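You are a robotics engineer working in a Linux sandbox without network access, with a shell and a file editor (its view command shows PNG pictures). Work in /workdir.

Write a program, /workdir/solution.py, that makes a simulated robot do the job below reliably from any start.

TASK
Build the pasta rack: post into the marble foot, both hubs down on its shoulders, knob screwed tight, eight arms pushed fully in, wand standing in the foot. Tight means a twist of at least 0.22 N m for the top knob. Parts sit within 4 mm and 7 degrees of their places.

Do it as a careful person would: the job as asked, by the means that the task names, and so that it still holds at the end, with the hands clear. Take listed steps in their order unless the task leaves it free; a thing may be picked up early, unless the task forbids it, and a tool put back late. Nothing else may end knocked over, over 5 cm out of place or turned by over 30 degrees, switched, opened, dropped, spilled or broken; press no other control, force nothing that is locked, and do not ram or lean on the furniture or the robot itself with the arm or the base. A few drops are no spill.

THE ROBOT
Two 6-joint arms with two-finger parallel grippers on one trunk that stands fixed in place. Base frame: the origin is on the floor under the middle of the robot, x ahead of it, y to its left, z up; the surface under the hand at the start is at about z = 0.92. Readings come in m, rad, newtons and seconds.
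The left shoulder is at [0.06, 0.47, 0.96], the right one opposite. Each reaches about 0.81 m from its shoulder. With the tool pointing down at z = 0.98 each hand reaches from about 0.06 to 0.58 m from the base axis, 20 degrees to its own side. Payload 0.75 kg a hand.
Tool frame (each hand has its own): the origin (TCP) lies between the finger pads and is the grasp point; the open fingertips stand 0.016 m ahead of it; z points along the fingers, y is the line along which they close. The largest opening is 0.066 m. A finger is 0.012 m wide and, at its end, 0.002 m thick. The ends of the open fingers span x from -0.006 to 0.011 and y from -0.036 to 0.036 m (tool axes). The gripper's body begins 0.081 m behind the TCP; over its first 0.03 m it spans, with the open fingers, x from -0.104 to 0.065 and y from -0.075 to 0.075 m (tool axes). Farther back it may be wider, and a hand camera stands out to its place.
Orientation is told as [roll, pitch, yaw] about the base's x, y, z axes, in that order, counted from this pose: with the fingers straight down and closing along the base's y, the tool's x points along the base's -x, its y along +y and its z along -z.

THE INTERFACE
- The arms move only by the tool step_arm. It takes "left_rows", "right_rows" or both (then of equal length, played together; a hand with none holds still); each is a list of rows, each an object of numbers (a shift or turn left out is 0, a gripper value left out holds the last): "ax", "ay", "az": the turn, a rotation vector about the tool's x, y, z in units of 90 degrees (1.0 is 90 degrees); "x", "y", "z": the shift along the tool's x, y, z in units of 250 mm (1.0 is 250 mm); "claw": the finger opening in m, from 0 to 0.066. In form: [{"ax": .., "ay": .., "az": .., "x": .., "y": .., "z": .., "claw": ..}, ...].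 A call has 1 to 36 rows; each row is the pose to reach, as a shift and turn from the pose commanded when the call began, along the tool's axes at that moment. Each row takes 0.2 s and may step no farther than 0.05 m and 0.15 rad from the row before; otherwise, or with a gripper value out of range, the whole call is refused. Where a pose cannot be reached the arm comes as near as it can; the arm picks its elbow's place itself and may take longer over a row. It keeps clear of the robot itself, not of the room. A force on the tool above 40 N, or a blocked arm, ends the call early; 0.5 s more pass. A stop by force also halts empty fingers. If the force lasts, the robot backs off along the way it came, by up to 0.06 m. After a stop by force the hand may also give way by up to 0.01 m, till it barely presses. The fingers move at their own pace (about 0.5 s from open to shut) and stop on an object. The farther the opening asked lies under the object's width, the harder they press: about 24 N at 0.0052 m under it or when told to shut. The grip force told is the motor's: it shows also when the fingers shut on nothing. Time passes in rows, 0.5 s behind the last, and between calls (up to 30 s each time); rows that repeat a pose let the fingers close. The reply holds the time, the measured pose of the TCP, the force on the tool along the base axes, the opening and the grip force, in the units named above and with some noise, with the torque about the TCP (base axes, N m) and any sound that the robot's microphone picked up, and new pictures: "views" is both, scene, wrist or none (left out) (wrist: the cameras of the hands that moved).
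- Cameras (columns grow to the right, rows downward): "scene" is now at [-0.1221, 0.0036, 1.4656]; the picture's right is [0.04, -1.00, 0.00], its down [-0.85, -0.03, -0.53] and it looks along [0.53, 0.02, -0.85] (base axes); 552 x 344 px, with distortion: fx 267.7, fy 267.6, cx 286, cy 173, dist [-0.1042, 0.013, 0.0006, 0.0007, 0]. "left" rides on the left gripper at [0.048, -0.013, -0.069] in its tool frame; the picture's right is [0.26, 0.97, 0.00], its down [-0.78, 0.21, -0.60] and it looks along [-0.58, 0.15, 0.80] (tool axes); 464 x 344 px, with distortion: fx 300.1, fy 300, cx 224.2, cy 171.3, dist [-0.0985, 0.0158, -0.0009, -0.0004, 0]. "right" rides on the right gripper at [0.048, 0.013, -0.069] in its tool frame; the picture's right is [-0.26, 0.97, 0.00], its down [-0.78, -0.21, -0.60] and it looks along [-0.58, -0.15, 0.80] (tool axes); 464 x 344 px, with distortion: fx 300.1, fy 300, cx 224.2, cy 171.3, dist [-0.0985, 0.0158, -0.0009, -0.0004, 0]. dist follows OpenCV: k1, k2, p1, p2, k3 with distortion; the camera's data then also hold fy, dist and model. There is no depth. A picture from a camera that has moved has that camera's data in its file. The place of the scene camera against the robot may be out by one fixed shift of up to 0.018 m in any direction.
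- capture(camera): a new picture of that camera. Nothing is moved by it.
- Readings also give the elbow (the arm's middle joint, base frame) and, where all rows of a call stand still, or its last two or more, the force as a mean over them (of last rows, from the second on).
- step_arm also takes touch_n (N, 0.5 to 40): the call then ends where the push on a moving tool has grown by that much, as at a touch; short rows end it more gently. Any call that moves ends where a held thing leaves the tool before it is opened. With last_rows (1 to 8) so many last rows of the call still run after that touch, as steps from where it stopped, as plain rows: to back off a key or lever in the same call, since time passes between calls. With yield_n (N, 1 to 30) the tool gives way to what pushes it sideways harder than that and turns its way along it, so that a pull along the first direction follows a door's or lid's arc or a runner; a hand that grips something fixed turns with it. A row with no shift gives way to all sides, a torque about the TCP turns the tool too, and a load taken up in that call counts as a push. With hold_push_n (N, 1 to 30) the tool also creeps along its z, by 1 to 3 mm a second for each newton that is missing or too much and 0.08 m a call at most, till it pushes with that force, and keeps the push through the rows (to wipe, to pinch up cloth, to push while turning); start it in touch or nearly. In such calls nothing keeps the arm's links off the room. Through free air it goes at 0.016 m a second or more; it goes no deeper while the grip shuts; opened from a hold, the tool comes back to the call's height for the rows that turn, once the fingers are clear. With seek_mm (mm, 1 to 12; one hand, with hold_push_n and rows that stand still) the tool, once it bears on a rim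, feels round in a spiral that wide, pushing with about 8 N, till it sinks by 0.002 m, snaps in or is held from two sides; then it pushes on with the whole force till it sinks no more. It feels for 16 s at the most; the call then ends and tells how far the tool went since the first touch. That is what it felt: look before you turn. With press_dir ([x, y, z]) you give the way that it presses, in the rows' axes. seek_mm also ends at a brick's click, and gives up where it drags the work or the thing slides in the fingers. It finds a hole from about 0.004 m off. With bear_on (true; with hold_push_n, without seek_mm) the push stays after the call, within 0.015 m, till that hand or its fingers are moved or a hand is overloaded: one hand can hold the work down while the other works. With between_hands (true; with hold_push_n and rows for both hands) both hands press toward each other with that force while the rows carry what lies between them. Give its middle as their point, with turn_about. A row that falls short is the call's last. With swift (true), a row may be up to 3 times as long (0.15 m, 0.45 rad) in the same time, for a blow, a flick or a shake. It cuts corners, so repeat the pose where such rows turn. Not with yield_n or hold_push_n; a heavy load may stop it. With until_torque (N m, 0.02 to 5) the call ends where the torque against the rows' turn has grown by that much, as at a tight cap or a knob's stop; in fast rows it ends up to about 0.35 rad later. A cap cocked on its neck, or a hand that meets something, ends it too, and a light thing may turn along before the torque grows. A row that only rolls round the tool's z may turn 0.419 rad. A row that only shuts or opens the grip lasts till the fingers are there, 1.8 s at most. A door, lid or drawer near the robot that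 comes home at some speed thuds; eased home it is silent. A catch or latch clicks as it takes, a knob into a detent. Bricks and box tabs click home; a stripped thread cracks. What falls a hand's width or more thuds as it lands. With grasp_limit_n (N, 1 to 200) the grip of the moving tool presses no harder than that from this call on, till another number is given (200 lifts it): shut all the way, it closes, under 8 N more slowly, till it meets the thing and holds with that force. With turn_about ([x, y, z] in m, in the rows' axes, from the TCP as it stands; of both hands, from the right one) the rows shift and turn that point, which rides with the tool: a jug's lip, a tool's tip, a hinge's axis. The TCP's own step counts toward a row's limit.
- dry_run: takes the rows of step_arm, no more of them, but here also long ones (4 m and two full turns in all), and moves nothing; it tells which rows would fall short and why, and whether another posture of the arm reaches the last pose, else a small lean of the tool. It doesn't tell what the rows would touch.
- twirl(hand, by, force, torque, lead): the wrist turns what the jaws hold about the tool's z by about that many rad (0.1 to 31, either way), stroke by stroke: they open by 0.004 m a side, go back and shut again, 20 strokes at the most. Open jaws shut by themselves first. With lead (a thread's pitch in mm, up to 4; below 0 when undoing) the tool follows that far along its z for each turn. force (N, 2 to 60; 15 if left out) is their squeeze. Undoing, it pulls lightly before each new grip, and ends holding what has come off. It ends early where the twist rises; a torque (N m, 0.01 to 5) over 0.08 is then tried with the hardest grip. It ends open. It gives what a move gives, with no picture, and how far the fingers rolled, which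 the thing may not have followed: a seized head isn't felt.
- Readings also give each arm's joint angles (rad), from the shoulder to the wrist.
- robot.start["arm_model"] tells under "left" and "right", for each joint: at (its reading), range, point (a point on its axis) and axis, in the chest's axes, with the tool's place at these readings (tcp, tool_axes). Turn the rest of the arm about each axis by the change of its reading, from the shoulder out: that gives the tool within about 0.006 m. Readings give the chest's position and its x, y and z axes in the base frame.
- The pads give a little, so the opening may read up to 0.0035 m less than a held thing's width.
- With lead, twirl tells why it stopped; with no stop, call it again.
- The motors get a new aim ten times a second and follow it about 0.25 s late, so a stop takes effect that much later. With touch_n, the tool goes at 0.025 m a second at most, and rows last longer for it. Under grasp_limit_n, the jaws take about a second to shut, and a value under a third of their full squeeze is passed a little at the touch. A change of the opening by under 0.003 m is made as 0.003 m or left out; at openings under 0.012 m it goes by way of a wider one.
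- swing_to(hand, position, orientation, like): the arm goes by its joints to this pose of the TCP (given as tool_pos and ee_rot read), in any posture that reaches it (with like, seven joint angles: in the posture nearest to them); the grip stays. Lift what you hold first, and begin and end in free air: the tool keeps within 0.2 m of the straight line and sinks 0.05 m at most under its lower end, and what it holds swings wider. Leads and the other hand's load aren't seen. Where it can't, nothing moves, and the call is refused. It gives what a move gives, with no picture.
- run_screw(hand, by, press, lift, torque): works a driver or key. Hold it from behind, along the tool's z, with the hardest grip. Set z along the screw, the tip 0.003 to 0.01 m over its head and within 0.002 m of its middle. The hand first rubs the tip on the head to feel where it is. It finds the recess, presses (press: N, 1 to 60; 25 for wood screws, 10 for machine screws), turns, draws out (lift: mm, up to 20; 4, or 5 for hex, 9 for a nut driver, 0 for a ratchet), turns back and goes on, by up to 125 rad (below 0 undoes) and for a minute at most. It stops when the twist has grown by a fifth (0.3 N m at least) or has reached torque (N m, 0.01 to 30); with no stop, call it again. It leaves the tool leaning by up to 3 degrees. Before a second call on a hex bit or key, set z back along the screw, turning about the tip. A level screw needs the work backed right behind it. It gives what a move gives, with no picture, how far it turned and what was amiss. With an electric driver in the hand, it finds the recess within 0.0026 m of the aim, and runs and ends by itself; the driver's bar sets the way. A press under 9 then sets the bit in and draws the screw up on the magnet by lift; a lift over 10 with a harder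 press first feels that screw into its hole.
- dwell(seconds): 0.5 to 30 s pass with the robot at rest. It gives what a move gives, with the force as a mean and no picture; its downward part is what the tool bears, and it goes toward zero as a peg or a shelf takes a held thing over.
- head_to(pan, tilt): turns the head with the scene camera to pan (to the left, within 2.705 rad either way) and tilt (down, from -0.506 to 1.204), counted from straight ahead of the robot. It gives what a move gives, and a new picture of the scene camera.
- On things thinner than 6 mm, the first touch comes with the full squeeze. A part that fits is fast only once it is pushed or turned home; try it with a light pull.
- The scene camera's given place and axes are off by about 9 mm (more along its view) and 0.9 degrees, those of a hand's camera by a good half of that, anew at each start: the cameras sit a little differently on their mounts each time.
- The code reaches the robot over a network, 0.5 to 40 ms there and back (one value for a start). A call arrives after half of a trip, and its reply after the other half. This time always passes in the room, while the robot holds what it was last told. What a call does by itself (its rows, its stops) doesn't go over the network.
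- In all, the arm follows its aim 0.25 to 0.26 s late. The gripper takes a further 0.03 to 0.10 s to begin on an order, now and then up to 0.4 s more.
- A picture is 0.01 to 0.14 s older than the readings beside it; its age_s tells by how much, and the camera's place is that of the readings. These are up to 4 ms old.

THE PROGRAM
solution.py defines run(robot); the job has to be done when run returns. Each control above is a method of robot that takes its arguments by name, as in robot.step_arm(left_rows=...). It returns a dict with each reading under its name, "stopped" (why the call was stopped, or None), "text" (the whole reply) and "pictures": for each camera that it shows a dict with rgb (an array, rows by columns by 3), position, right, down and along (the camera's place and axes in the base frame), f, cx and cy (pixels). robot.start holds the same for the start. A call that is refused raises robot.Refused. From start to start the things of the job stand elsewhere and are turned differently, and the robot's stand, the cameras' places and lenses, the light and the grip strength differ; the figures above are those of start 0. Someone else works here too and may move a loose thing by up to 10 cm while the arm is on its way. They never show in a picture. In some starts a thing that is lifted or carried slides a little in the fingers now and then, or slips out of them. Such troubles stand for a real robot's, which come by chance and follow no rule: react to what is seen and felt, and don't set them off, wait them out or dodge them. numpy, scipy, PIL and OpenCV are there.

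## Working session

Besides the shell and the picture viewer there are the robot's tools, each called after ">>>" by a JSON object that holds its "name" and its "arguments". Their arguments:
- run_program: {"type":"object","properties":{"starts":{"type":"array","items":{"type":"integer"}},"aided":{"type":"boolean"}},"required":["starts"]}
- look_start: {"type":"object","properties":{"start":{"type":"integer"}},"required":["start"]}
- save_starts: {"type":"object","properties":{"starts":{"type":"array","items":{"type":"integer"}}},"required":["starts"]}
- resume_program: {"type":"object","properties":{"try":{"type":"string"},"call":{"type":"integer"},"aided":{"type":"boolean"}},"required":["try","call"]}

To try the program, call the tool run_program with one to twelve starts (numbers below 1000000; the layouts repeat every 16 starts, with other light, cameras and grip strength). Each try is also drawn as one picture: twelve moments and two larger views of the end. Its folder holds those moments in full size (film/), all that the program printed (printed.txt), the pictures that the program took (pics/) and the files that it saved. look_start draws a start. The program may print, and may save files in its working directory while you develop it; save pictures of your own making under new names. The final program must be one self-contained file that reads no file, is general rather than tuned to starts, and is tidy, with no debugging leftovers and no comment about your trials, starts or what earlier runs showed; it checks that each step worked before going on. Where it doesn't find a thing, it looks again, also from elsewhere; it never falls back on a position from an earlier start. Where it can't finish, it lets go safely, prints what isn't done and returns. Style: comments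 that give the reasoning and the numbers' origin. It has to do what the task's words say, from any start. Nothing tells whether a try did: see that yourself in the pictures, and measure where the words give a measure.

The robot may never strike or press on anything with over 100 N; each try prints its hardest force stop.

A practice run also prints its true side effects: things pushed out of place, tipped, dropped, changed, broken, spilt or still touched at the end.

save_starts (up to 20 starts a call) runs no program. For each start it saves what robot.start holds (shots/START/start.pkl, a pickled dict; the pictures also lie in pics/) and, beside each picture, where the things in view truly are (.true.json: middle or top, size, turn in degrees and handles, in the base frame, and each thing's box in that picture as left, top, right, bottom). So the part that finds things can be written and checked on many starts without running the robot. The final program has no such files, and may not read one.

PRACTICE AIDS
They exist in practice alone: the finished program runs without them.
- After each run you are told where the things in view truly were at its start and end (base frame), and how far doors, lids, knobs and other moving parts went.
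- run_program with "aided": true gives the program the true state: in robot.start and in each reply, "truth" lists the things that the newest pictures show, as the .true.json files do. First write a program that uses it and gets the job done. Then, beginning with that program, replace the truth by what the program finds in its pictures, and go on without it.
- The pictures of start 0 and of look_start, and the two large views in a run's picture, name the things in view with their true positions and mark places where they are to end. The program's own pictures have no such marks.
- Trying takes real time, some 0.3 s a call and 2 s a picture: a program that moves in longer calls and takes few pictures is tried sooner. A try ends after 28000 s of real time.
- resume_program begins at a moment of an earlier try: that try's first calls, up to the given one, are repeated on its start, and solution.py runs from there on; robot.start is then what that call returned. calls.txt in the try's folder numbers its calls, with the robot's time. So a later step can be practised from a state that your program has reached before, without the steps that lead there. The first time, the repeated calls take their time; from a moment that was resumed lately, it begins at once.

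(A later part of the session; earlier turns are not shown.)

>>> {"name": "run_program", "arguments": {"starts": [1,2,3,4,5,6,7,8,9,10,11,12], "aided": true}}

```text
start 1: the program ran to its end; ended at 2145 s after 1282 calls; force stops 0; side effects: none; picture: runs/022_start1/film.png
truly, at the start (base frame, m): marble foot middle [0.426, -0.01, 0.937], turned 66.0 degrees; rack post middle [0.329, 0.286, 0.933], turned 88.0 degrees; pale hub middle [0.415, 0.229, 0.935], turned 22.0 degrees; dark hub middle [0.429, 0.347, 0.935], turned 53.0 degrees; rack arm middle [0.386, -0.184, 0.941], turned -2.0 degrees; rack arm middle [0.385, -0.217, 0.941], turned -2.0 degrees; rack arm middle [0.383, -0.25, 0.941], turned -2.0 degrees; rack arm middle [0.382, -0.283, 0.941], turned -2.0 degrees; rack arm middle [0.381, -0.316, 0.941], turned -2.0 degrees; rack arm middle [0.38, -0.349, 0.941], turned -2.0 degrees; rack arm middle [0.378, -0.382, 0.941], turned -2.0 degrees; rack arm middle [0.377, -0.415, 0.941], turned -2.0 degrees; red wand middle [0.368, -0.447, 0.941], turned -92.0 degrees; top knob middle [0.487, 0.132, 0.939], turned -75.0 degrees; notched rest middle [0.381, -0.317, 0.93], turned -92.0 degrees; water jug middle [0.62, -0.32, 1.0], turned -90.0 degrees
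truly, at the end (base frame, m): marble foot middle [0.426, -0.01, 0.937], turned 66.0 degrees; rack post middle [0.426, -0.009, 1.091], turned 156.0 degrees; pale hub middle [0.426, -0.009, 1.162], turned -24.0 degrees; dark hub middle [0.426, -0.009, 1.227], turned -158.0 degrees; rack arm middle [0.457, 0.068, 1.158], turned -111.0 degrees; rack arm middle [0.504, 0.02, 1.223], turned 20.0 degrees; rack arm middle [0.394, 0.067, 1.224], turned 113.0 degrees; rack arm middle [0.352, 0.027, 1.159], turned -27.0 degrees; rack arm middle [0.455, -0.087, 1.223], turned 110.0 degrees; rack arm middle [0.349, -0.039, 1.224], turned -160.0 degrees; rack arm middle [0.39, -0.084, 1.159], turned 64.0 degrees; red wand middle [0.494, 0.017, 1.008], turned 29.0 degrees; top knob middle [0.426, -0.009, 1.261], turned -128.0 degrees; notched rest middle [0.381, -0.315, 0.93], turned -92.0 degrees; tumbler middle [0.58, -0.46, 0.968], turned 176.0 degrees; cup middle [0.584, -0.59, 0.957], turned 180.0 degrees
truly, parts that move: kitchen scale tare button slides from 0 (shut) to 2 (open) mm: -0 at the start, -0 to -0 on the way, -0 at the end; peninsula top drawer slides from 0 (shut) to 395 (open) mm: 0 at the start, 0 to 0 on the way, 0 at the end
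The knob held against 0.35 N m.
Setback: the rod 8 stops 4 mm short.
calls 1282 pictures 207 sim 2145s cpu 141s wall 3134s

start 2: the program ran to its end; ended at 2172 s after 1196 calls; force stops 0; side effects: pr arm7 on the floor; pr wand is still touched; picture: runs/022_start2/film.png
truly, at the start (base frame, m): marble foot middle [0.43, -0.031, 0.937], turned -97.0 degrees; rack post middle [0.34, 0.305, 0.933], turned 91.0 degrees; pale hub middle [0.533, 0.289, 0.935], turned 118.0 degrees; dark hub middle [0.452, 0.123, 0.935], turned -26.0 degrees; rack arm middle [0.44, -0.158, 0.941], turned 5.0 degrees; rack arm middle [0.443, -0.191, 0.941], turned 5.0 degrees; rack arm middle [0.445, -0.224, 0.941], turned 5.0 degrees; rack arm middle [0.448, -0.257, 0.941], turned 5.0 degrees; rack arm middle [0.451, -0.29, 0.941], turned 5.0 degrees; rack arm middle [0.454, -0.323, 0.941], turned 5.0 degrees; rack arm middle [0.456, -0.355, 0.941], turned 5.0 degrees; rack arm middle [0.459, -0.388, 0.941], turned 5.0 degrees; red wand middle [0.454, -0.422, 0.941], turned -85.0 degrees; top knob middle [0.4, 0.45, 0.939], turned -165.0 degrees; notched rest middle [0.451, -0.291, 0.93], turned -85.0 degrees; water jug middle [0.67, -0.32, 1.0], turned -90.0 degrees
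truly, at the end (base frame, m): marble foot middle [0.496, 0.204, 0.942], turned 117.0 degrees; rack post middle [0.503, 0.195, 1.095], turned 28.0 degrees; pale hub middle [0.506, 0.19, 1.166], turned 119.0 degrees; dark hub middle [0.509, 0.186, 1.23], turned 71.0 degrees; rack arm middle [0.602, 0.169, 0.937], turned 64.0 degrees; rack arm middle [0.611, 0.035, 0.941], turned 148.0 degrees; rack arm middle [0.494, -0.034, 0.926], turned 100.0 degrees; rack arm middle [0.6, 0.248, 0.933], turned 137.0 degrees; rack arm middle [0.437, -0.003, 0.926], turned -54.0 degrees; rack arm middle [0.394, 0.236, 0.925], turned -144.0 degrees; rack arm middle [0.544, -0.011, 0.926], turned 60.0 degrees; red wand middle [0.263, 0.49, 1.169], turned 106.0 degrees; top knob middle [0.51, 0.184, 1.264], turned -100.0 degrees; notched rest middle [0.451, -0.287, 0.93], turned -86.0 degrees; teapot middle [0.21, -0.83, 0.979], turned 180.0 degrees; tumbler middle [0.63, -0.46, 0.968], turned 176.0 degrees
truly, parts that move: kitchen scale tare button slides from 0 (shut) to 2 (open) mm: -0 at the start, -0 to -0 on the way, -0 at the end; peninsula top drawer slides from 0 (shut) to 395 (open) mm: 0 at the start, 0 to 0 on the way, 0 at the end; nutcracker lever turns from -4 (shut) to 100 (open) degrees: 100 at the start, 100 to 100 on the way, 100 at the end
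Setback: the knob stands 5 mm proud.
Setback: the knob is not where it was.
The knob held against 0.50 N m.
Setback: the rod 6 stands 3 mm proud.
Setback: the foot is not where it was.
Setback: the wand is not where it was.
Setback: the wand is not where it was.
Setback: the wand is not where it was.
Setback: the wand is not where it was.
Setback: the wand is not where it was.
Setback: the wand is not where it was.
Setback: the wand is not where it was.
Not done: the wand.
calls 1196 pictures 211 sim 2172s cpu 147s wall 3035s

start 3: the program ran to its end; ended at 2331 s after 1377 calls; force stops 0; side effects: none; picture: runs/022_start3/film.png
truly, at the start (base frame, m): marble foot middle [0.398, -0.013, 0.937], turned 94.0 degrees; rack post middle [0.297, 0.311, 0.933], turned 93.0 degrees; pale hub middle [0.384, 0.218, 0.935], turned -87.0 degrees; dark hub middle [0.488, 0.145, 0.935], turned -85.0 degrees; rack arm middle [0.327, -0.145, 0.941], turned 14.0 degrees; rack arm middle [0.335, -0.177, 0.941], turned 14.0 degrees; rack arm middle [0.343, -0.209, 0.941], turned 14.0 degrees; rack arm middle [0.351, -0.241, 0.941], turned 14.0 degrees; rack arm middle [0.358, -0.273, 0.941], turned 14.0 degrees; rack arm middle [0.366, -0.305, 0.941], turned 14.0 degrees; rack arm middle [0.374, -0.337, 0.941], turned 14.0 degrees; rack arm middle [0.382, -0.369, 0.941], turned 14.0 degrees; red wand middle [0.383, -0.403, 0.941], turned -76.0 degrees; top knob middle [0.407, 0.318, 0.939], turned -77.0 degrees; notched rest middle [0.359, -0.274, 0.93], turned -76.0 degrees; water jug middle [0.62, -0.32, 1.0], turned -90.0 degrees
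truly, at the end (base frame, m): marble foot middle [0.398, -0.013, 0.937], turned 94.0 degrees; rack post middle [0.398, -0.012, 1.091], turned 94.0 degrees; pale hub middle [0.398, -0.013, 1.162], turned -86.0 degrees; dark hub middle [0.398, -0.013, 1.227], turned -132.0 degrees; rack arm middle [0.454, 0.048, 1.224], turned 47.0 degrees; rack arm middle [0.481, -0.008, 1.159], turned -177.0 degrees; rack arm middle [0.393, 0.07, 1.159], turned -86.0 degrees; rack arm middle [0.46, -0.067, 1.224], turned -41.0 degrees; rack arm middle [0.338, 0.044, 1.225], turned -44.0 degrees; rack arm middle [0.405, -0.095, 1.159], turned 95.0 degrees; rack arm middle [0.316, -0.016, 1.159], turned -178.0 degrees; rack arm middle [0.343, -0.075, 1.224], turned -131.0 degrees; red wand middle [0.443, 0.046, 1.009], turned 49.0 degrees; top knob middle [0.398, -0.012, 1.261], turned 163.0 degrees; notched rest middle [0.358, -0.272, 0.93], turned -76.0 degrees; tumbler middle [0.58, -0.46, 0.968], turned 176.0 degrees
truly, parts that move: kitchen scale tare button slides from 0 (shut) to 2 (open) mm: -0 at the start, -0 to -0 on the way, -0 at the end; peninsula top drawer slides from 0 (shut) to 395 (open) mm: 0 at the start, 0 to 0 on the way, 0 at the end
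Setback: the left arm was stopped: stopped in row 6 (left hand): the held thing left the tool; the commanded pose is now the measured one.
Setback: the dark hub has slipped out of the fingers.
The knob held against 0.36 N m.
calls 1377 pictures 207 sim 2331s cpu 156s wall 3182s

start 4: the program ran to its end; ended at 1922 s after 1055 calls; force stops 0; side effects: none; picture: runs/022_start4/film.png
truly, at the start (base frame, m): marble foot middle [0.379, 0.002, 0.937], turned 97.0 degrees; rack post middle [0.319, 0.319, 0.933], turned 85.0 degrees; pale hub middle [0.486, 0.302, 0.935], turned 163.0 degrees; dark hub middle [0.482, 0.173, 0.935], turned -100.0 degrees; rack arm middle [0.38, -0.155, 0.941], turned 7.0 degrees; rack arm middle [0.384, -0.188, 0.941], turned 7.0 degrees; rack arm middle [0.388, -0.22, 0.941], turned 7.0 degrees; rack arm middle [0.392, -0.253, 0.941], turned 7.0 degrees; rack arm middle [0.396, -0.286, 0.941], turned 7.0 degrees; rack arm middle [0.4, -0.319, 0.941], turned 7.0 degrees; rack arm middle [0.405, -0.351, 0.941], turned 7.0 degrees; rack arm middle [0.409, -0.384, 0.941], turned 7.0 degrees; red wand middle [0.405, -0.418, 0.941], turned -83.0 degrees; top knob middle [0.43, 0.398, 0.939], turned -128.0 degrees; notched rest middle [0.396, -0.287, 0.93], turned -83.0 degrees; water jug middle [0.62, -0.32, 1.0], turned -90.0 degrees
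truly, at the end (base frame, m): marble foot middle [0.379, 0.002, 0.937], turned 97.0 degrees; rack post middle [0.38, 0.002, 1.091], turned 97.0 degrees; pale hub middle [0.38, 0.002, 1.162], turned -83.0 degrees; dark hub middle [0.379, 0.002, 1.227], turned 142.0 degrees; rack arm middle [0.429, 0.068, 1.224], turned -127.0 degrees; rack arm middle [0.462, 0.01, 1.159], turned 5.0 degrees; rack arm middle [0.368, 0.084, 1.158], turned -82.0 degrees; rack arm middle [0.447, -0.046, 1.223], turned -35.0 degrees; rack arm middle [0.315, 0.054, 1.223], turned -39.0 degrees; rack arm middle [0.389, -0.08, 1.159], turned 96.0 degrees; rack arm middle [0.297, -0.005, 1.158], turned -175.0 degrees; rack arm middle [0.327, -0.062, 1.224], turned -130.0 degrees; red wand middle [0.424, 0.058, 1.009], turned 63.0 degrees; top knob middle [0.38, 0.002, 1.261], turned 103.0 degrees; notched rest middle [0.396, -0.284, 0.93], turned -83.0 degrees; tumbler middle [0.58, -0.46, 0.968], turned 176.0 degrees
truly, parts that move: kitchen scale tare button slides from 0 (shut) to 2 (open) mm: -0 at the start, -0 to -0 on the way, -0 at the end; peninsula top drawer slides from 0 (shut) to 395 (open) mm: 0 at the start, 0 to 0 on the way, 0 at the end; peninsula second drawer slides from 0 (shut) to 395 (open) mm: 0 at the start, 0 to 0 on the way, 0 at the end
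Setback: the pale hub is not where it was.
The knob held against 0.41 N m.
calls 1055 pictures 186 sim 1922s cpu 129s wall 2630s

start 5: the program ran to its end; ended at 1959 s after 1089 calls; force stops 0; side effects: none; picture: runs/022_start5/film.png
truly, at the start (base frame, m): marble foot middle [0.403, 0.007, 0.937], turned -155.0 degrees; rack post middle [0.289, 0.315, 0.933], turned 88.0 degrees; pale hub middle [0.473, 0.335, 0.935], turned 13.0 degrees; dark hub middle [0.383, 0.193, 0.935], turned 69.0 degrees; rack arm middle [0.419, -0.201, 0.941], turned -5.0 degrees; rack arm middle [0.416, -0.234, 0.941], turned -5.0 degrees; rack arm middle [0.413, -0.267, 0.941], turned -5.0 degrees; rack arm middle [0.41, -0.3, 0.941], turned -5.0 degrees; rack arm middle [0.407, -0.333, 0.941], turned -5.0 degrees; rack arm middle [0.404, -0.366, 0.941], turned -5.0 degrees; rack arm middle [0.402, -0.398, 0.941], turned -5.0 degrees; rack arm middle [0.399, -0.431, 0.941], turned -5.0 degrees; red wand middle [0.388, -0.463, 0.941], turned -95.0 degrees; top knob middle [0.476, 0.436, 0.939], turned -114.0 degrees; notched rest middle [0.407, -0.334, 0.93], turned -95.0 degrees; tumbler middle [0.58, -0.46, 0.968], turned 176.0 degrees
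truly, at the end (base frame, m): marble foot middle [0.403, 0.007, 0.937], turned -155.0 degrees; rack post middle [0.403, 0.007, 1.091], turned 115.0 degrees; pale hub middle [0.403, 0.008, 1.162], turned -155.0 degrees; dark hub middle [0.403, 0.008, 1.227], turned 69.0 degrees; rack arm middle [0.477, 0.045, 1.159], turned 27.0 degrees; rack arm middle [0.431, 0.086, 1.223], turned 70.0 degrees; rack arm middle [0.48, -0.022, 1.224], turned -21.0 degrees; rack arm middle [0.369, 0.083, 1.159], turned 114.0 degrees; rack arm middle [0.439, -0.067, 1.158], turned 117.0 degrees; rack arm middle [0.326, 0.038, 1.223], turned -22.0 degrees; rack arm middle [0.371, -0.069, 1.224], turned 66.0 degrees; rack arm middle [0.328, -0.028, 1.158], turned -154.0 degrees; red wand middle [0.333, 0.035, 1.009], turned -103.0 degrees; top knob middle [0.403, 0.007, 1.261], turned 129.0 degrees; notched rest middle [0.407, -0.333, 0.93], turned -95.0 degrees; tumbler middle [0.58, -0.46, 0.968], turned 176.0 degrees
truly, parts that move: kitchen scale tare button slides from 0 (shut) to 2 (open) mm: -0 at the start, -0 to -0 on the way, -0 at the end; nutcracker lever turns from -4 (shut) to 100 (open) degrees: 100 at the start, 100 to 100 on the way, 100 at the end; peninsula top drawer slides from 0 (shut) to 395 (open) mm: 0 at the start, 0 to 0 on the way, 0 at the end
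The knob held against 0.36 N m.
calls 1089 pictures 191 sim 1959s cpu 124s wall 2672s

start 6: the program ran to its end; ended at 2001 s after 1175 calls; force stops 0; side effects: none; picture: runs/022_start6/film.png
truly, at the start (base frame, m): marble foot middle [0.42, 0.0, 0.937], turned 86.0 degrees; rack post middle [0.3, 0.23, 0.933], turned 91.0 degrees; pale hub middle [0.432, 0.473, 0.935], turned 110.0 degrees; dark hub middle [0.394, 0.289, 0.935], turned -40.0 degrees; rack arm middle [0.392, -0.179, 0.941], turned 1.0 degrees; rack arm middle [0.393, -0.212, 0.941], turned 1.0 degrees; rack arm middle [0.394, -0.245, 0.941], turned 1.0 degrees; rack arm middle [0.395, -0.278, 0.941], turned 1.0 degrees; rack arm middle [0.395, -0.311, 0.941], turned 1.0 degrees; rack arm middle [0.396, -0.344, 0.941], turned 1.0 degrees; rack arm middle [0.397, -0.377, 0.941], turned 1.0 degrees; rack arm middle [0.397, -0.41, 0.941], turned 1.0 degrees; red wand middle [0.391, -0.443, 0.941], turned -89.0 degrees; top knob middle [0.459, 0.386, 0.939], turned 163.0 degrees; notched rest middle [0.395, -0.312, 0.93], turned -89.0 degrees; water jug middle [0.62, -0.32, 1.0], turned -90.0 degrees
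truly, at the end (base frame, m): marble foot middle [0.42, 0.0, 0.937], turned 86.0 degrees; rack post middle [0.42, 0.001, 1.091], turned 176.0 degrees; pale hub middle [0.42, 0.0, 1.162], turned -95.0 degrees; dark hub middle [0.42, 0.001, 1.227], turned -50.0 degrees; rack arm middle [0.485, 0.052, 1.224], turned -142.0 degrees; rack arm middle [0.425, 0.083, 1.159], turned -93.0 degrees; rack arm middle [0.503, -0.006, 1.159], turned 176.0 degrees; rack arm middle [0.367, 0.064, 1.224], turned 130.0 degrees; rack arm middle [0.475, -0.061, 1.224], turned -48.0 degrees; rack arm middle [0.338, 0.009, 1.158], turned -6.0 degrees; rack arm middle [0.412, -0.082, 1.158], turned -96.0 degrees; rack arm middle [0.357, -0.053, 1.224], turned 40.0 degrees; red wand middle [0.473, 0.051, 1.009], turned 93.0 degrees; top knob middle [0.42, 0.001, 1.261], turned 28.0 degrees; notched rest middle [0.395, -0.31, 0.93], turned -89.0 degrees; tumbler middle [0.58, -0.46, 0.968], turned 176.0 degrees
truly, parts that move: kitchen scale tare button slides from 0 (shut) to 2 (open) mm: -0 at the start, -0 to -0 on the way, -0 at the end; peninsula top drawer slides from 0 (shut) to 395 (open) mm: 0 at the start, 0 to 0 on the way, 0 at the end
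The knob held against 0.51 N m.
calls 1175 pictures 190 sim 2001s cpu 133s wall 2702s

start 7: the program ran to its end; ended at 2051 s after 1086 calls; force stops 0; side effects: none; picture: runs/022_start7/film.png
truly, at the start (base frame, m): marble foot middle [0.366, -0.008, 0.937], turned 102.0 degrees; rack post middle [0.296, 0.309, 0.933], turned 88.0 degrees; pale hub middle [0.387, 0.203, 0.935], turned -54.0 degrees; dark hub middle [0.491, 0.185, 0.935], turned -177.0 degrees; rack arm middle [0.386, -0.183, 0.941], turned -10.0 degrees; rack arm middle [0.381, -0.216, 0.941], turned -10.0 degrees; rack arm middle [0.375, -0.248, 0.941], turned -10.0 degrees; rack arm middle [0.37, -0.281, 0.941], turned -10.0 degrees; rack arm middle [0.364, -0.313, 0.941], turned -10.0 degrees; rack arm middle [0.359, -0.346, 0.941], turned -10.0 degrees; rack arm middle [0.353, -0.379, 0.941], turned -10.0 degrees; rack arm middle [0.348, -0.411, 0.941], turned -10.0 degrees; red wand middle [0.335, -0.442, 0.941], turned -100.0 degrees; top knob middle [0.494, 0.308, 0.939], turned -173.0 degrees; notched rest middle [0.364, -0.315, 0.93], turned -100.0 degrees; water jug middle [0.62, -0.32, 1.0], turned -90.0 degrees
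truly, at the end (base frame, m): marble foot middle [0.366, -0.008, 0.937], turned 102.0 degrees; rack post middle [0.366, -0.008, 1.091], turned 102.0 degrees; pale hub middle [0.366, -0.008, 1.162], turned -168.0 degrees; dark hub middle [0.366, -0.008, 1.227], turned 56.0 degrees; rack arm middle [0.411, 0.062, 1.224], turned 57.0 degrees; rack arm middle [0.447, 0.008, 1.159], turned -169.0 degrees; rack arm middle [0.35, 0.073, 1.159], turned -79.0 degrees; rack arm middle [0.436, -0.052, 1.223], turned -32.0 degrees; rack arm middle [0.297, 0.038, 1.224], turned -34.0 degrees; rack arm middle [0.382, -0.089, 1.159], turned 101.0 degrees; rack arm middle [0.285, -0.024, 1.159], turned -169.0 degrees; rack arm middle [0.32, -0.076, 1.225], turned 56.0 degrees; red wand middle [0.403, 0.056, 1.009], turned -22.0 degrees; top knob middle [0.366, -0.008, 1.261], turned 89.0 degrees; notched rest middle [0.364, -0.314, 0.93], turned -100.0 degrees; tumbler middle [0.58, -0.46, 0.968], turned 176.0 degrees
truly, parts that move: kitchen scale tare button slides from 0 (shut) to 2 (open) mm: -0 at the start, -0 to -0 on the way, -0 at the end; peninsula top drawer slides from 0 (shut) to 395 (open) mm: 0 at the start, 0 to 0 on the way, 0 at the end
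Setback: the foot is not where it was.
The knob held against 0.46 N m.
calls 1086 pictures 191 sim 2051s cpu 133s wall 2821s

start 8: the program ran to its end; ended at 2150 s after 1246 calls; force stops 0; side effects: none; picture: runs/022_start8/film.png
truly, at the start (base frame, m): marble foot middle [0.403, 0.011, 0.937], turned -69.0 degrees; rack post middle [0.302, 0.287, 0.933], turned 91.0 degrees; pale hub middle [0.432, 0.311, 0.935], turned -174.0 degrees; dark hub middle [0.385, 0.193, 0.935], turned -180.0 degrees; rack arm middle [0.444, -0.143, 0.941], turned -2.0 degrees; rack arm middle [0.443, -0.176, 0.941], turned -2.0 degrees; rack arm middle [0.441, -0.209, 0.941], turned -2.0 degrees; rack arm middle [0.44, -0.242, 0.941], turned -2.0 degrees; rack arm middle [0.439, -0.275, 0.941], turned -2.0 degrees; rack arm middle [0.438, -0.308, 0.941], turned -2.0 degrees; rack arm middle [0.436, -0.341, 0.941], turned -2.0 degrees; rack arm middle [0.435, -0.374, 0.941], turned -2.0 degrees; red wand middle [0.426, -0.406, 0.941], turned -92.0 degrees; top knob middle [0.434, 0.397, 0.939], turned -131.0 degrees; notched rest middle [0.439, -0.276, 0.93], turned -92.0 degrees; water jug middle [0.62, -0.32, 1.0], turned -90.0 degrees
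truly, at the end (base frame, m): marble foot middle [0.403, 0.011, 0.937], turned -69.0 degrees; rack post middle [0.403, 0.011, 1.091], turned 111.0 degrees; pale hub middle [0.403, 0.011, 1.162], turned -70.0 degrees; dark hub middle [0.404, 0.011, 1.227], turned -25.0 degrees; rack arm middle [0.439, 0.086, 1.224], turned 65.0 degrees; rack arm middle [0.373, 0.088, 1.159], turned 112.0 degrees; rack arm middle [0.478, -0.024, 1.224], turned -25.0 degrees; rack arm middle [0.329, 0.048, 1.223], turned -27.0 degrees; rack arm middle [0.431, -0.067, 1.159], turned 109.0 degrees; rack arm middle [0.327, -0.021, 1.159], turned 24.0 degrees; rack arm middle [0.369, -0.065, 1.224], turned 65.0 degrees; red wand middle [0.373, -0.056, 1.008], turned 29.0 degrees; top knob middle [0.403, 0.011, 1.261], turned 120.0 degrees; notched rest middle [0.439, -0.274, 0.93], turned -92.0 degrees; tumbler middle [0.58, -0.46, 0.968], turned 176.0 degrees; cup middle [0.584, -0.59, 0.957], turned 180.0 degrees
truly, parts that move: kitchen scale tare button slides from 0 (shut) to 2 (open) mm: -0 at the start, -0 to -0 on the way, -0 at the end; peninsula top drawer slides from 0 (shut) to 395 (open) mm: 0 at the start, 0 to 0 on the way, 0 at the end
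The knob held against 0.41 N m.
Setback: the right arm was stopped: out of reach.
calls 1246 pictures 187 sim 2150s cpu 127s wall 2969s

start 9: the program ran to its end; ended at 1714 s after 932 calls; force stops 0; side effects: pr arm2 is still touched; picture: runs/022_start9/film.png
truly, at the start (base frame, m): marble foot middle [0.415, -0.002, 0.937], turned -157.0 degrees; rack post middle [0.296, 0.293, 0.933], turned 94.0 degrees; pale hub middle [0.471, 0.302, 0.935], turned 33.0 degrees; dark hub middle [0.39, 0.179, 0.935], turned 103.0 degrees; rack arm middle [0.363, -0.167, 0.941], turned -3.0 degrees; rack arm middle [0.361, -0.2, 0.941], turned -3.0 degrees; rack arm middle [0.359, -0.233, 0.941], turned -3.0 degrees; rack arm middle [0.358, -0.266, 0.941], turned -3.0 degrees; rack arm middle [0.356, -0.299, 0.941], turned -3.0 degrees; rack arm middle [0.354, -0.332, 0.941], turned -3.0 degrees; rack arm middle [0.352, -0.364, 0.941], turned -3.0 degrees; rack arm middle [0.35, -0.397, 0.941], turned -3.0 degrees; red wand middle [0.341, -0.43, 0.941], turned -93.0 degrees; top knob middle [0.401, 0.41, 0.939], turned 114.0 degrees; notched rest middle [0.356, -0.3, 0.93], turned -93.0 degrees; water jug middle [0.62, -0.32, 1.0], turned -90.0 degrees
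truly, at the end (base frame, m): marble foot middle [0.415, -0.002, 0.937], turned -157.0 degrees; rack post middle [0.415, -0.003, 1.091], turned 112.0 degrees; pale hub middle [0.414, -0.003, 1.162], turned -158.0 degrees; dark hub middle [0.415, -0.003, 1.227], turned -23.0 degrees; rack arm middle [0.448, 0.073, 1.224], turned -114.0 degrees; rack arm middle [0.491, 0.028, 1.159], turned -159.0 degrees; rack arm middle [0.251, -0.489, 1.172], turned -11.0 degrees; rack arm middle [0.358, -0.266, 0.941], turned -3.0 degrees; rack arm middle [0.356, -0.299, 0.941], turned -3.0 degrees; rack arm middle [0.354, -0.331, 0.941], turned -3.0 degrees; rack arm middle [0.352, -0.364, 0.941], turned -3.0 degrees; rack arm middle [0.35, -0.397, 0.941], turned -3.0 degrees; red wand middle [0.341, -0.43, 0.941], turned -93.0 degrees; top knob middle [0.415, -0.003, 1.261], turned -28.0 degrees; notched rest middle [0.356, -0.3, 0.93], turned -93.0 degrees; teapot lid middle [0.156, -0.83, 1.049], turned 180.0 degrees
truly, parts that move: kitchen scale tare button slides from 0 (shut) to 2 (open) mm: -0 at the start, -0 to -0 on the way, -0 at the end; peninsula top drawer slides from 0 (shut) to 395 (open) mm: 0 at the start, 0 to 0 on the way, 0 at the end
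Setback: the knob is not where it was.
Setback: the knob is not where it was.
The knob held against 0.42 N m.
Setback: the pale hub is not where it was.
Setback: the pale hub is not where it was.
Setback: the pale hub is not where it was.
Setback: the pale hub is not where it was.
Setback: the pale hub is not where it was.
Setback: the pale hub is not where it was.
Setback: the pale hub is not where it was.
Setback: the pale hub is not where it was.
Not done: the rod 3.
Not done: the rod 4.
Not done: the rod 5.
Not done: the rod 6.
Not done: the rod 7.
Not done: the rod 8.
Not done: the wand.
calls 932 pictures 181 sim 1714s cpu 151s wall 2479s

start 10: the program ran to its end; ended at 618 s after 319 calls; force stops 0; side effects: none; picture: runs/022_start10/film.png
truly, at the start (base frame, m): marble foot middle [0.434, -0.027, 0.937], turned 2.0 degrees; rack post middle [0.312, 0.305, 0.933], turned 96.0 degrees; pale hub middle [0.44, 0.281, 0.935], turned 150.0 degrees; dark hub middle [0.422, 0.17, 0.935], turned 117.0 degrees; rack arm middle [0.439, -0.198, 0.941], turned -13.0 degrees; rack arm middle [0.432, -0.23, 0.941], turned -13.0 degrees; rack arm middle [0.424, -0.262, 0.941], turned -13.0 degrees; rack arm middle [0.417, -0.294, 0.941], turned -13.0 degrees; rack arm middle [0.409, -0.326, 0.941], turned -13.0 degrees; rack arm middle [0.402, -0.358, 0.941], turned -13.0 degrees; rack arm middle [0.394, -0.391, 0.941], turned -13.0 degrees; rack arm middle [0.387, -0.423, 0.941], turned -13.0 degrees; red wand middle [0.372, -0.453, 0.941], turned -103.0 degrees; top knob middle [0.496, 0.42, 0.939], turned 4.0 degrees; notched rest middle [0.409, -0.327, 0.93], turned -103.0 degrees; water jug middle [0.62, -0.32, 1.0], turned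 -90.0 degrees
truly, at the end (base frame, m): marble foot middle [0.434, -0.027, 0.937], turned 2.0 degrees; rack post middle [0.434, -0.027, 1.091], turned -178.0 degrees; pale hub middle [0.433, -0.026, 1.162], turned -178.0 degrees; dark hub middle [0.495, 0.132, 0.952], turned 109.0 degrees; rack arm middle [0.439, -0.198, 0.941], turned -13.0 degrees; rack arm middle [0.432, -0.23, 0.941], turned -13.0 degrees; rack arm middle [0.424, -0.262, 0.941], turned -13.0 degrees; rack arm middle [0.417, -0.294, 0.941], turned -13.0 degrees; rack arm middle [0.409, -0.326, 0.941], turned -13.0 degrees; rack arm middle [0.402, -0.358, 0.941], turned -13.0 degrees; rack arm middle [0.394, -0.391, 0.941], turned -13.0 degrees; rack arm middle [0.387, -0.423, 0.941], turned -13.0 degrees; red wand middle [0.372, -0.453, 0.941], turned -103.0 degrees; top knob middle [0.496, 0.42, 0.939], turned 4.0 degrees; walnut middle [0.58, 0.12, 0.951], turned -168.0 degrees; kitchen scale tare button middle [0.574, 0.275, 0.939], slid to -0.0 (shut 0.0, open 0.002)
truly, parts that move: kitchen scale tare button slides from 0 (shut) to 2 (open) mm: -0 at the start, -0 to -0 on the way, -0 at the end
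Setback: the left arm was stopped: stopped in row 5 (left hand): the held thing left the tool; the commanded pose is now the measured one.
Setback: the post has slipped out of the fingers.
Setback: the left arm was stopped: stopped in row 1 (left hand): the held thing left the tool; the commanded pose is now the measured one.
Setback: the dark hub has slipped out of the fingers.
Setback: the fingers shut to 66 mm, not on the dark hub.
Setback: no free way for the left arm.
Setback: no free way for the left arm.
Setback: no free way for the left arm.
Setback: no free way for the left arm.
Setback: no free way for the left arm.
CRASH Stuck('no free way for the left arm')
calls 319 pictures 58 sim 618s cpu 94s wall 844s

start 11: the program ran to its end; ended at 2086 s after 1265 calls; force stops 0; side effects: none; picture: runs/022_start11/film.png
truly, at the start (base frame, m): marble foot middle [0.417, 0.018, 0.937], turned -106.0 degrees; rack post middle [0.284, 0.304, 0.933], turned 90.0 degrees; pale hub middle [0.451, 0.511, 0.935], turned -52.0 degrees; dark hub middle [0.456, 0.208, 0.935], turned 13.0 degrees; rack arm middle [0.375, -0.126, 0.941], turned 7.0 degrees; rack arm middle [0.379, -0.159, 0.941], turned 7.0 degrees; rack arm middle [0.383, -0.191, 0.941], turned 7.0 degrees; rack arm middle [0.388, -0.224, 0.941], turned 7.0 degrees; rack arm middle [0.392, -0.257, 0.941], turned 7.0 degrees; rack arm middle [0.396, -0.289, 0.941], turned 7.0 degrees; rack arm middle [0.4, -0.322, 0.941], turned 7.0 degrees; rack arm middle [0.404, -0.355, 0.941], turned 7.0 degrees; red wand middle [0.401, -0.389, 0.941], turned -83.0 degrees; top knob middle [0.368, 0.299, 0.939], turned 79.0 degrees; notched rest middle [0.392, -0.258, 0.93], turned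 -83.0 degrees; water jug middle [0.62, -0.32, 1.0], turned -90.0 degrees
truly, at the end (base frame, m): marble foot middle [0.417, 0.018, 0.937], turned -107.0 degrees; rack post middle [0.417, 0.018, 1.091], turned 164.0 degrees; pale hub middle [0.417, 0.018, 1.162], turned 73.0 degrees; dark hub middle [0.417, 0.018, 1.227], turned 29.0 degrees; rack arm middle [0.488, 0.061, 1.224], turned 32.0 degrees; rack arm middle [0.442, 0.097, 1.159], turned -108.0 degrees; rack arm middle [0.375, 0.09, 1.224], turned -59.0 degrees; rack arm middle [0.459, -0.053, 1.225], turned -59.0 degrees; rack arm middle [0.337, 0.04, 1.159], turned -15.0 degrees; rack arm middle [0.395, -0.062, 1.159], turned 75.0 degrees; rack arm middle [0.344, -0.02, 1.224], turned 27.0 degrees; red wand middle [0.352, -0.017, 1.009], turned -99.0 degrees; top knob middle [0.417, 0.018, 1.261], turned -23.0 degrees; notched rest middle [0.392, -0.256, 0.93], turned -83.0 degrees; teapot lid middle [0.156, -0.83, 1.049], turned -180.0 degrees; tumbler middle [0.58, -0.46, 0.968], turned 176.0 degrees
truly, parts that move: peninsula top drawer slides from 0 (shut) to 395 (open) mm: 0 at the start, 0 to 0 on the way, 0 at the end
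The knob held against 0.53 N m.
calls 1265 pictures 200 sim 2086s cpu 128s wall 2918s

start 12: the program ran to its end; ended at 1545 s after 845 calls; force stops 0; side effects: pr arm0 is still touched; picture: runs/022_start12/film.png
truly, at the start (base frame, m): marble foot middle [0.463, -0.024, 0.937], turned 82.0 degrees; rack post middle [0.364, 0.266, 0.933], turned 83.0 degrees; pale hub middle [0.527, 0.441, 0.935], turned 54.0 degrees; dark hub middle [0.458, 0.307, 0.935], turned 95.0 degrees; rack arm middle [0.421, -0.219, 0.941], turned 2.0 degrees; rack arm middle [0.422, -0.252, 0.941], turned 2.0 degrees; rack arm middle [0.424, -0.285, 0.941], turned 2.0 degrees; rack arm middle [0.425, -0.318, 0.941], turned 2.0 degrees; rack arm middle [0.426, -0.351, 0.941], turned 2.0 degrees; rack arm middle [0.428, -0.384, 0.941], turned 2.0 degrees; rack arm middle [0.429, -0.417, 0.941], turned 2.0 degrees; rack arm middle [0.431, -0.45, 0.941], turned 2.0 degrees; red wand middle [0.424, -0.483, 0.941], turned -88.0 degrees; top knob middle [0.45, 0.133, 0.939], turned 82.0 degrees; notched rest middle [0.426, -0.352, 0.93], turned -88.0 degrees; orange half middle [0.65, -0.16, 0.951], turned -168.0 degrees
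truly, at the end (base frame, m): marble foot middle [0.463, -0.024, 0.937], turned 82.0 degrees; rack post middle [0.462, -0.024, 1.091], turned 171.0 degrees; pale hub middle [0.461, -0.024, 1.162], turned 171.0 degrees; dark hub middle [0.461, -0.024, 1.227], turned 125.0 degrees; rack arm middle [0.283, 0.49, 1.177], turned -178.0 degrees; rack arm middle [0.422, -0.252, 0.941], turned 2.0 degrees; rack arm middle [0.424, -0.285, 0.941], turned 2.0 degrees; rack arm middle [0.425, -0.318, 0.941], turned 2.0 degrees; rack arm middle [0.426, -0.351, 0.941], turned 2.0 degrees; rack arm middle [0.428, -0.384, 0.941], turned 2.0 degrees; rack arm middle [0.429, -0.417, 0.941], turned 2.0 degrees; rack arm middle [0.43, -0.45, 0.941], turned 2.0 degrees; red wand middle [0.424, -0.483, 0.941], turned -88.0 degrees; top knob middle [0.461, -0.024, 1.261], turned 71.0 degrees; notched rest middle [0.426, -0.352, 0.93], turned -88.0 degrees; tumbler middle [0.63, -0.51, 0.968], turned 176.0 degrees
truly, parts that move: kitchen scale tare button slides from 0 (shut) to 2 (open) mm: -0 at the start, -0 to -0 on the way, -0 at the end; peninsula top drawer slides from 0 (shut) to 395 (open) mm: 0 at the start, 0 to 0 on the way, 0 at the end
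Setback: the dark hub is not where it was.
The knob held against 0.49 N m.
Setback: the dark hub is not where it was.
Setback: the dark hub is not where it was.
Setback: the dark hub is not where it was.
Setback: the dark hub is not where it was.
Setback: the dark hub is not where it was.
Setback: the dark hub is not where it was.
Setback: the dark hub is not where it was.
Setback: the dark hub is not where it was.
Not done: the rod 1.
Not done: the rod 2.
Not done: the rod 3.
Not done: the rod 4.
Not done: the rod 5.
Not done: the rod 6.
Not done: the rod 7.
Not done: the rod 8.
Not done: the wand.
calls 845 pictures 145 sim 1545s cpu 104s wall 2250s
```

```bash
cd /workdir; awk '/fit wand/{f=1} f' runs/022_start2/trace.txt | head -60 | cut -c1-200
```

```text
1113  1949s  123c fit wand @foot:-143
1113  1949s  124c     take wand <right w10 g6 s2.7>
1117  1957s  124c       look right [wand] [0 3 9] -> [wand] 
1117  1957s  124c            fingers:0.88/65/0 wand:0.87/45/8 | wand off [-8 -1  0]
1120  1962s  124c       grasp right wand <right w10 g6 s2.7> -> None w7.0 f33
1121  1964s  124c     hand_over wand [0.7  0.04 2.16 2.4  1.38 2.06] <left w10 g32 s1.9>
1124  1975s  124c       look right [wand] [0 3 9] -> [] 
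1124  1975s  124c            fingers:0.53/66/2 | wand off [-8 -1  1]
1126  1983s  125c       look left [wand] [0 3 9] -> [wand] 
1126  1983s  125c            fingers:0.92/66/1 wand:0.86/14/1 | wand off [-8  1  1]
1132  1990s  125c       grasp left wand <left w10 g32 s1.9> -> None w8.5 f32
1134  1994s  125c   fetch wand @foot:-143 -> <left w8 g0 s2.1> 
1134  1994s  125c   stage 
1143  2020s  127c       look right [wand foot] [0 3] -> [wand foot] 
1143  2020s  127c            fingers:0.77/65/1 wand:0.62/42/0 foot:0.65/88/5 | wand off [-8  0  0] | foot off [-8  0  1]
1145  2026s  128c       look right [wand foot] [0 3] -> [wand foot] 
1145  2026s  128c            fingers:0.90/65/1 wand:0.66/33/2 foot:0.78/74/5 | wand off [-8  0  1] | foot off [-8  0  1]
1145  2026s  128c     watch right wand foot [ 0.36 -0.08  0.97] 1.5m -> [foot wand] 0.88
1145  2026s  128c   stage -> None err [ 2.7 -2.  47.1 -1.4 -0.8 -0.4] F[-1.  4. -0.]
1145  2026s  128c   enter 28.0m
1148  2030s  128c     creep 33.0m 10.0m -> True err [ 0.3  0.1 35.4 -0.2 -0.2  0.2] F[ 0. -0.  3.]
1150  2033s  128c       look right [wand foot] [0 3] -> [wand foot] 
1150  2033s  128c            fingers:0.84/65/1 wand:0.67/46/3 foot:0.80/76/3 | wand off [-8 -1  0] | foot off [-8  0  1]
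1152  2036s  129c       look right [wand foot] [0 3] -> [wand foot] 
1152  2036s  129c            fingers:0.90/65/2 wand:0.67/46/1 foot:0.59/73/0 | wand off [-8 -1  1] | foot off [-8  0  1]
1154  2039s  130c       look right [wand foot] [0 3] -> [wand] 
1154  2039s  130c            fingers:0.88/65/4 wand:0.61/28/3 wand*3:0.63/29/0 foot:0.56/57/1 foot*3:0.56/57/0 | wand off [-8 -1  2] | foot off [-8  0  1]
1154  2039s  130c     watch right wand foot [ 0.36 -0.08  0.96] 0.7m -> [foot wand] 2.39
1156  2045s  131c       look right [wand foot] [0 9] -> [foot] 
1156  2045s  131c            fingers:0.80/65/2 wand:0.53/47/5 wand*9:0.55/47/4 foot:0.81/71/2 | wand off [-8 -1  2] | foot off [-8  0  1]
1158  2049s  131c       look right [wand foot] [0 9] -> [wand foot] 
1158  2049s  131c            fingers:0.82/65/3 wand:0.68/43/10 foot:0.80/75/3 | wand off [-8  0 -1] | foot off [-8  0  1]
1160  2055s  132c       look right [wand foot] [0 9] -> [wand foot] 
1160  2055s  132c            fingers:0.80/65/2 wand:0.62/26/3 wand*9:0.75/24/7 foot:0.64/95/3 | wand off [-7  1 -3] | foot off [-8  0  1]
1160  2055s  132c     watch right wand foot [ 0.36 -0.08  0.96] 0.7m -> [foot wand] 4.37
1160  2055s  132c   enter !! the foot is not where it was
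1160  2055s  132c   withdraw 
1161  2056s  132c   withdraw -> None err [-1.1 -0.1 40.3 -0.4  0.7  0.4] F[-0. -0. -6.]
1161  2056s  132c fit !! the foot is not where it was
1164  2068s  133c find view:scene foot 0 -> True [0.5  0.21 0.92]
1164  2068s  133c fit wand @foot:-115
1164  2068s  134c   fetch wand @foot:-115 -> <left w8 g0 s1.8> 
1164  2068s  134c   stage 
1168  2083s  136c     watch right wand foot [0.52 0.28 0.97] 1.5m -> [] 11.94
1171  2091s  136c       look right [wand foot] [0 9] -> [] 
1171  2091s  136c            fingers:0.86/65/1 foot:0.35/50/4 foot*9:0.57/56/8 | wand off [-4 -1  0] | foot off [ 2  4 -4]
1171  2091s  136c     watch right wand foot [0.52 0.28 0.97] 1.5m -> [] 11.95
1171  2091s  136c   stage !! the wand is not where it was
1171  2091s  136c fit !! the wand is not where it was
1171  2091s  136c fit wand @foot:-115
1171  2091s  136c   fetch wand @foot:-115 -> <left w8 g0 s2.0> 
1171  2091s  136c   stage 
1173  2093s  136c     watch right wand foot [0.52 0.28 0.97] 1.5m -> [] 19.88
1173  2093s  136c     watch right wand foot [0.52 0.28 0.97] 1.5m -> [] 19.88
1173  2093s  136c   stage !! the wand is not where it was
1173  2093s  136c fit !! the wand is not where it was
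1173  2093s  136c fit wand @foot:-115
1173  2093s  137c   fetch wand @foot:-115 -> <left w8 g0 s2.4> 
1173  2093s  137c   stage 
1175  2095s  137c     watch right wand foot [0.52 0.28 0.98] 1.5m -> [] 25.44
```

View /workdir/runs/022_start2/film.png

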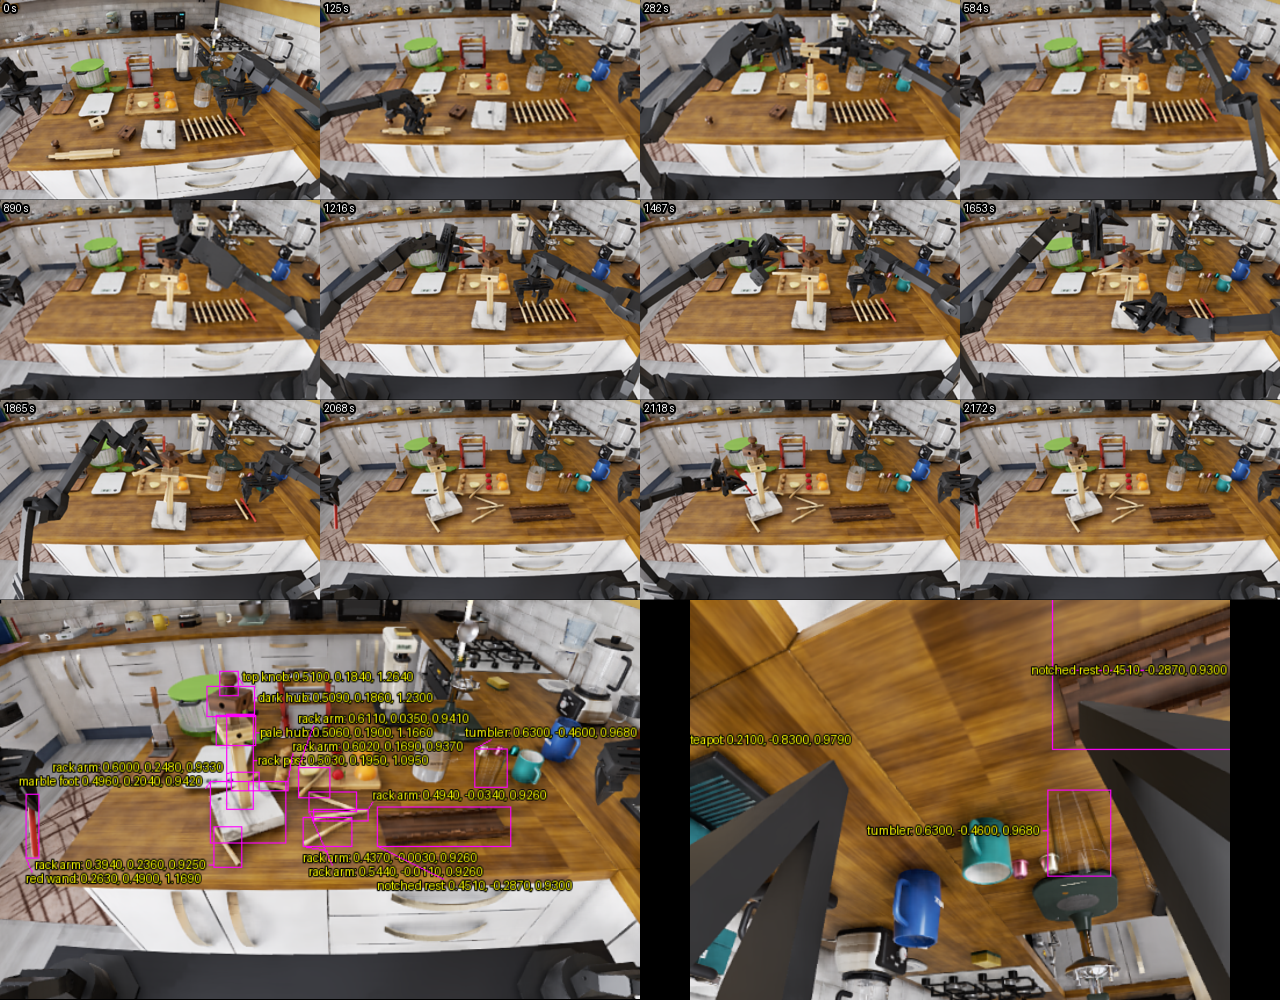

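```bash
cd /workdir && cat > tmp/tl.py <<'E'
import sys,cv2,numpy as np
# tl.py out cols scale run:call ...
out,cols,sc=sys.argv[1],int(sys.argv[2]),float(sys.argv[3]); ims=[]
for a in sys.argv[4:]:
    r,c=a.split(':'); im=cv2.imread(f'/workdir/runs/{r}/look_{int(c):04d}.jpg'); ims.append(cv2.resize(im,None,fx=sc,fy=sc,interpolation=cv2.INTER_AREA))
ims+=[ims[0]*0]*(-len(ims)%cols); cv2.imwrite(out,np.vstack([np.hstack(ims[i:i+cols]) for i in range(0,len(ims),cols)]))
E
python3 tmp/tl.py tmp/a.png 2 1 022_start2:1154 022_start2:1156 022_start2:1143 022_start2:1160
for s in 9 12; do echo == $s; awk '/fit rod/{f=1} f' runs/022_start$s/trace.txt | grep -B14 -m1 '!!' | cut -c1-190;  awk '/!! the .* hub is not/{n++} n>=4' runs/022_start$s/trace.txt | sed -n 4,16p | cut -c1-190; done
```

```text
== 9
 815  1444s   94c       look left [rod 3 pale hub] [0 3] -> [rod 3 pale hub] 
 815  1444s   94c            fingers:0.82/66/3 rod 3:0.71/39/1 pale hub:0.57/58/4 pale hub*3:0.63/57/5 | rod 3 off [8 2 1] | pale hub off [8 2 1]
 817  1450s   95c       look left [rod 3 pale hub] [0 3] -> [pale hub] 
 817  1450s   95c            fingers:0.80/66/0 rod 3:0.62/27/0 rod 3*3:0.62/27/0 pale hub:0.76/65/1 | rod 3 off [8 2 1] | pale hub off [8 2 1]
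 819  1453s   97c       look left [rod 3 pale hub] [0 3] -> [rod 3 pale hub] 
 819  1453s   97c            fingers:0.83/66/1 rod 3:0.59/39/2 rod 3*3:0.64/41/5 pale hub:0.74/61/2 | rod 3 off [6 3 2] | pale hub off [8 2 1]
 819  1453s   97c     watch left rod 3 pale hub [0.41 0.03 1.16] 0.7m -> [rod 3 pale hub] 1.56
 821  1460s   98c       look left [rod 3 pale hub] [0 9] -> [rod 3 pale hub] 
 821  1460s   98c            fingers:0.83/66/1 rod 3:0.45/33/3 rod 3*9:0.87/35/3 pale hub:0.69/72/1 | rod 3 off [8 3 2] | pale hub off [8 2 1]
 823  1466s   99c       look left [rod 3 pale hub] [0 9] -> [rod 3 pale hub] 
 823  1466s   99c            fingers:0.83/66/1 rod 3:0.53/33/3 rod 3*9:0.72/35/4 pale hub:0.74/70/4 | rod 3 off [ 6 -2  2] | pale hub off [8 1 1]
 825  1470s  100c       look left [rod 3 pale hub] [0 9] -> [rod 3 pale hub] 
 825  1470s  100c            fingers:0.74/66/0 rod 3:0.52/27/2 rod 3*9:0.65/27/1 pale hub:0.76/45/0 | rod 3 off [ 6 -2  3] | pale hub off [8 1 1]
 825  1470s  100c     watch left rod 3 pale hub [0.41 0.03 1.16] 0.7m -> [rod 3 pale hub] 3.53
 825  1470s  100c   enter !! the pale hub is not where it was
 841  1508s  108c   stage 
 846  1522s  109c       look left [rod 3 pale hub] [0 3] -> [pale hub] 
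 846  1522s  109c            fingers:0.87/66/0 rod 3:0.60/32/11 rod 3*3:0.78/33/27 pale hub:0.67/76/0 | rod 3 off [ 14 -17   2] | pale hub off [8 1 1]
 848  1526s  111c       look left [rod 3 pale hub] [0 3] -> [pale hub] 
 848  1526s  111c            fingers:0.83/66/0 rod 3:0.57/34/9 rod 3*3:0.57/34/5 pale hub:0.66/80/2 | rod 3 off [ 14 -17   2] | pale hub off [8 1 1]
 850  1531s  112c       look left [rod 3 pale hub] [0 3] -> [pale hub] 
 850  1531s  112c            fingers:0.92/66/0 rod 3:0.46/35/1 rod 3*3:0.47/35/0 pale hub:0.73/60/1 | rod 3 off [ 14 -18   1] | pale hub off [8 1 0]
 850  1531s  112c     watch left rod 3 pale hub [0.4  0.05 1.16] 1.5m -> [pale hub] 11.25
 852  1535s  113c       look left [rod 3 pale hub] [0 9] -> [rod 3 pale hub] 
 852  1535s  113c            fingers:0.93/66/0 rod 3:0.54/38/6 rod 3*9:0.79/39/9 pale hub:0.69/75/1 | rod 3 off [7 3 2] | pale hub off [8 1 1]
 854  1538s  114c       look left [rod 3 pale hub] [0 9] -> [rod 3 pale hub] 
 854  1538s  114c            fingers:0.84/66/0 rod 3:0.89/25/1 pale hub:0.72/54/1 | rod 3 off [7 3 2] | pale hub off [8 1 1]
 856  1542s  115c       look left [rod 3 pale hub] [0 9] -> [rod 3 pale hub] 
== 12
 687  1223s   60c       look right [rod 1 dark hub] [0 3] -> [rod 1 dark hub] 
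 687  1223s   60c            fingers:0.94/65/0 rod 1:0.75/23/2 dark hub:0.66/44/7 | rod 1 off [1 4 1] | dark hub off [-1  1  0]
 689  1226s   61c       look right [rod 1 dark hub] [0 3] -> [rod 1 dark hub] 
 689  1226s   61c            fingers:0.89/65/0 rod 1:0.66/23/1 dark hub:0.68/54/1 | rod 1 off [2 4 0] | dark hub off [-1  1  0]
 691  1230s   62c       look right [rod 1 dark hub] [0 3] -> [rod 1 dark hub] 
 691  1230s   62c            fingers:0.91/65/0 rod 1:0.55/19/1 rod 1*3:0.96/21/1 dark hub:0.85/50/5 | rod 1 off [3 4 1] | dark hub off [-2  1  1]
 691  1230s   62c     watch right rod 1 dark hub [ 0.49 -0.    1.23] 0.7m -> [rod 1 dark hub] 1.54
 693  1233s   62c       look right [rod 1 dark hub] [0 9] -> [rod 1 dark hub] 
 693  1233s   62c            fingers:0.91/65/1 rod 1:0.90/32/3 dark hub:0.87/43/6 | rod 1 off [3 4 0] | dark hub off [-2  1  0]
 695  1240s   63c       look right [rod 1 dark hub] [0 9] -> [rod 1 dark hub] 
 695  1240s   63c            fingers:0.95/65/0 rod 1:0.56/15/5 rod 1*9:0.76/17/0 dark hub:0.74/44/2 | rod 1 off [3 4 1] | dark hub off [-2  1  0]
 697  1245s   64c       look right [rod 1 dark hub] [0 9] -> [rod 1 dark hub] 
 697  1245s   64c            fingers:0.89/65/0 rod 1:0.79/34/9 dark hub:0.80/44/11 | rod 1 off [7 5 1] | dark hub off [-2  1  0]
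 697  1245s   64c     watch right rod 1 dark hub [ 0.49 -0.    1.23] 0.7m -> [rod 1 dark hub] 1.49
 697  1245s   64c   enter !! the dark hub is not where it was
 698  1246s   64c fit !! the dark hub is not where it was
 698  1246s   64c fit rod 1 @dark hub:35
 698  1246s   64c   fetch rod 1 @dark hub:35 -> <left w9 g0 s2.4> 
 698  1246s   64c   stage 
 703  1261s   65c       look right [rod 1 dark hub] [0 3] -> [rod 1 dark hub] 
 703  1261s   65c            fingers:0.95/65/0 rod 1:0.85/38/11 dark hub:0.81/46/1 | rod 1 off [-3 -1  2] | dark hub off [-3  1  0]
 705  1267s   66c       look right [rod 1 dark hub] [0 3] -> [rod 1 dark hub] 
 705  1267s   66c            fingers:0.82/65/1 rod 1:0.88/41/4 dark hub:0.79/48/2 | rod 1 off [-2  0  0] | dark hub off [-3  1  0]
 707  1271s   66c       look right [rod 1 dark hub] [0 3] -> [rod 1 dark hub] 
 707  1271s   66c            fingers:0.90/65/1 rod 1:0.78/38/0 dark hub:0.82/41/1 | rod 1 off [-2  1  0] | dark hub off [-3  1  0]
 707  1271s   66c     watch right rod 1 dark hub [0.5  0.01 1.23] 1.5m -> [rod 1 dark hub] 1.55
 707  1271s   66c   stage -> None err [ 5.  -0.4 49.   1.2  0.4  1. ] F[-2.  2.  2.]
 707  1271s   66c   enter 19.3m
```

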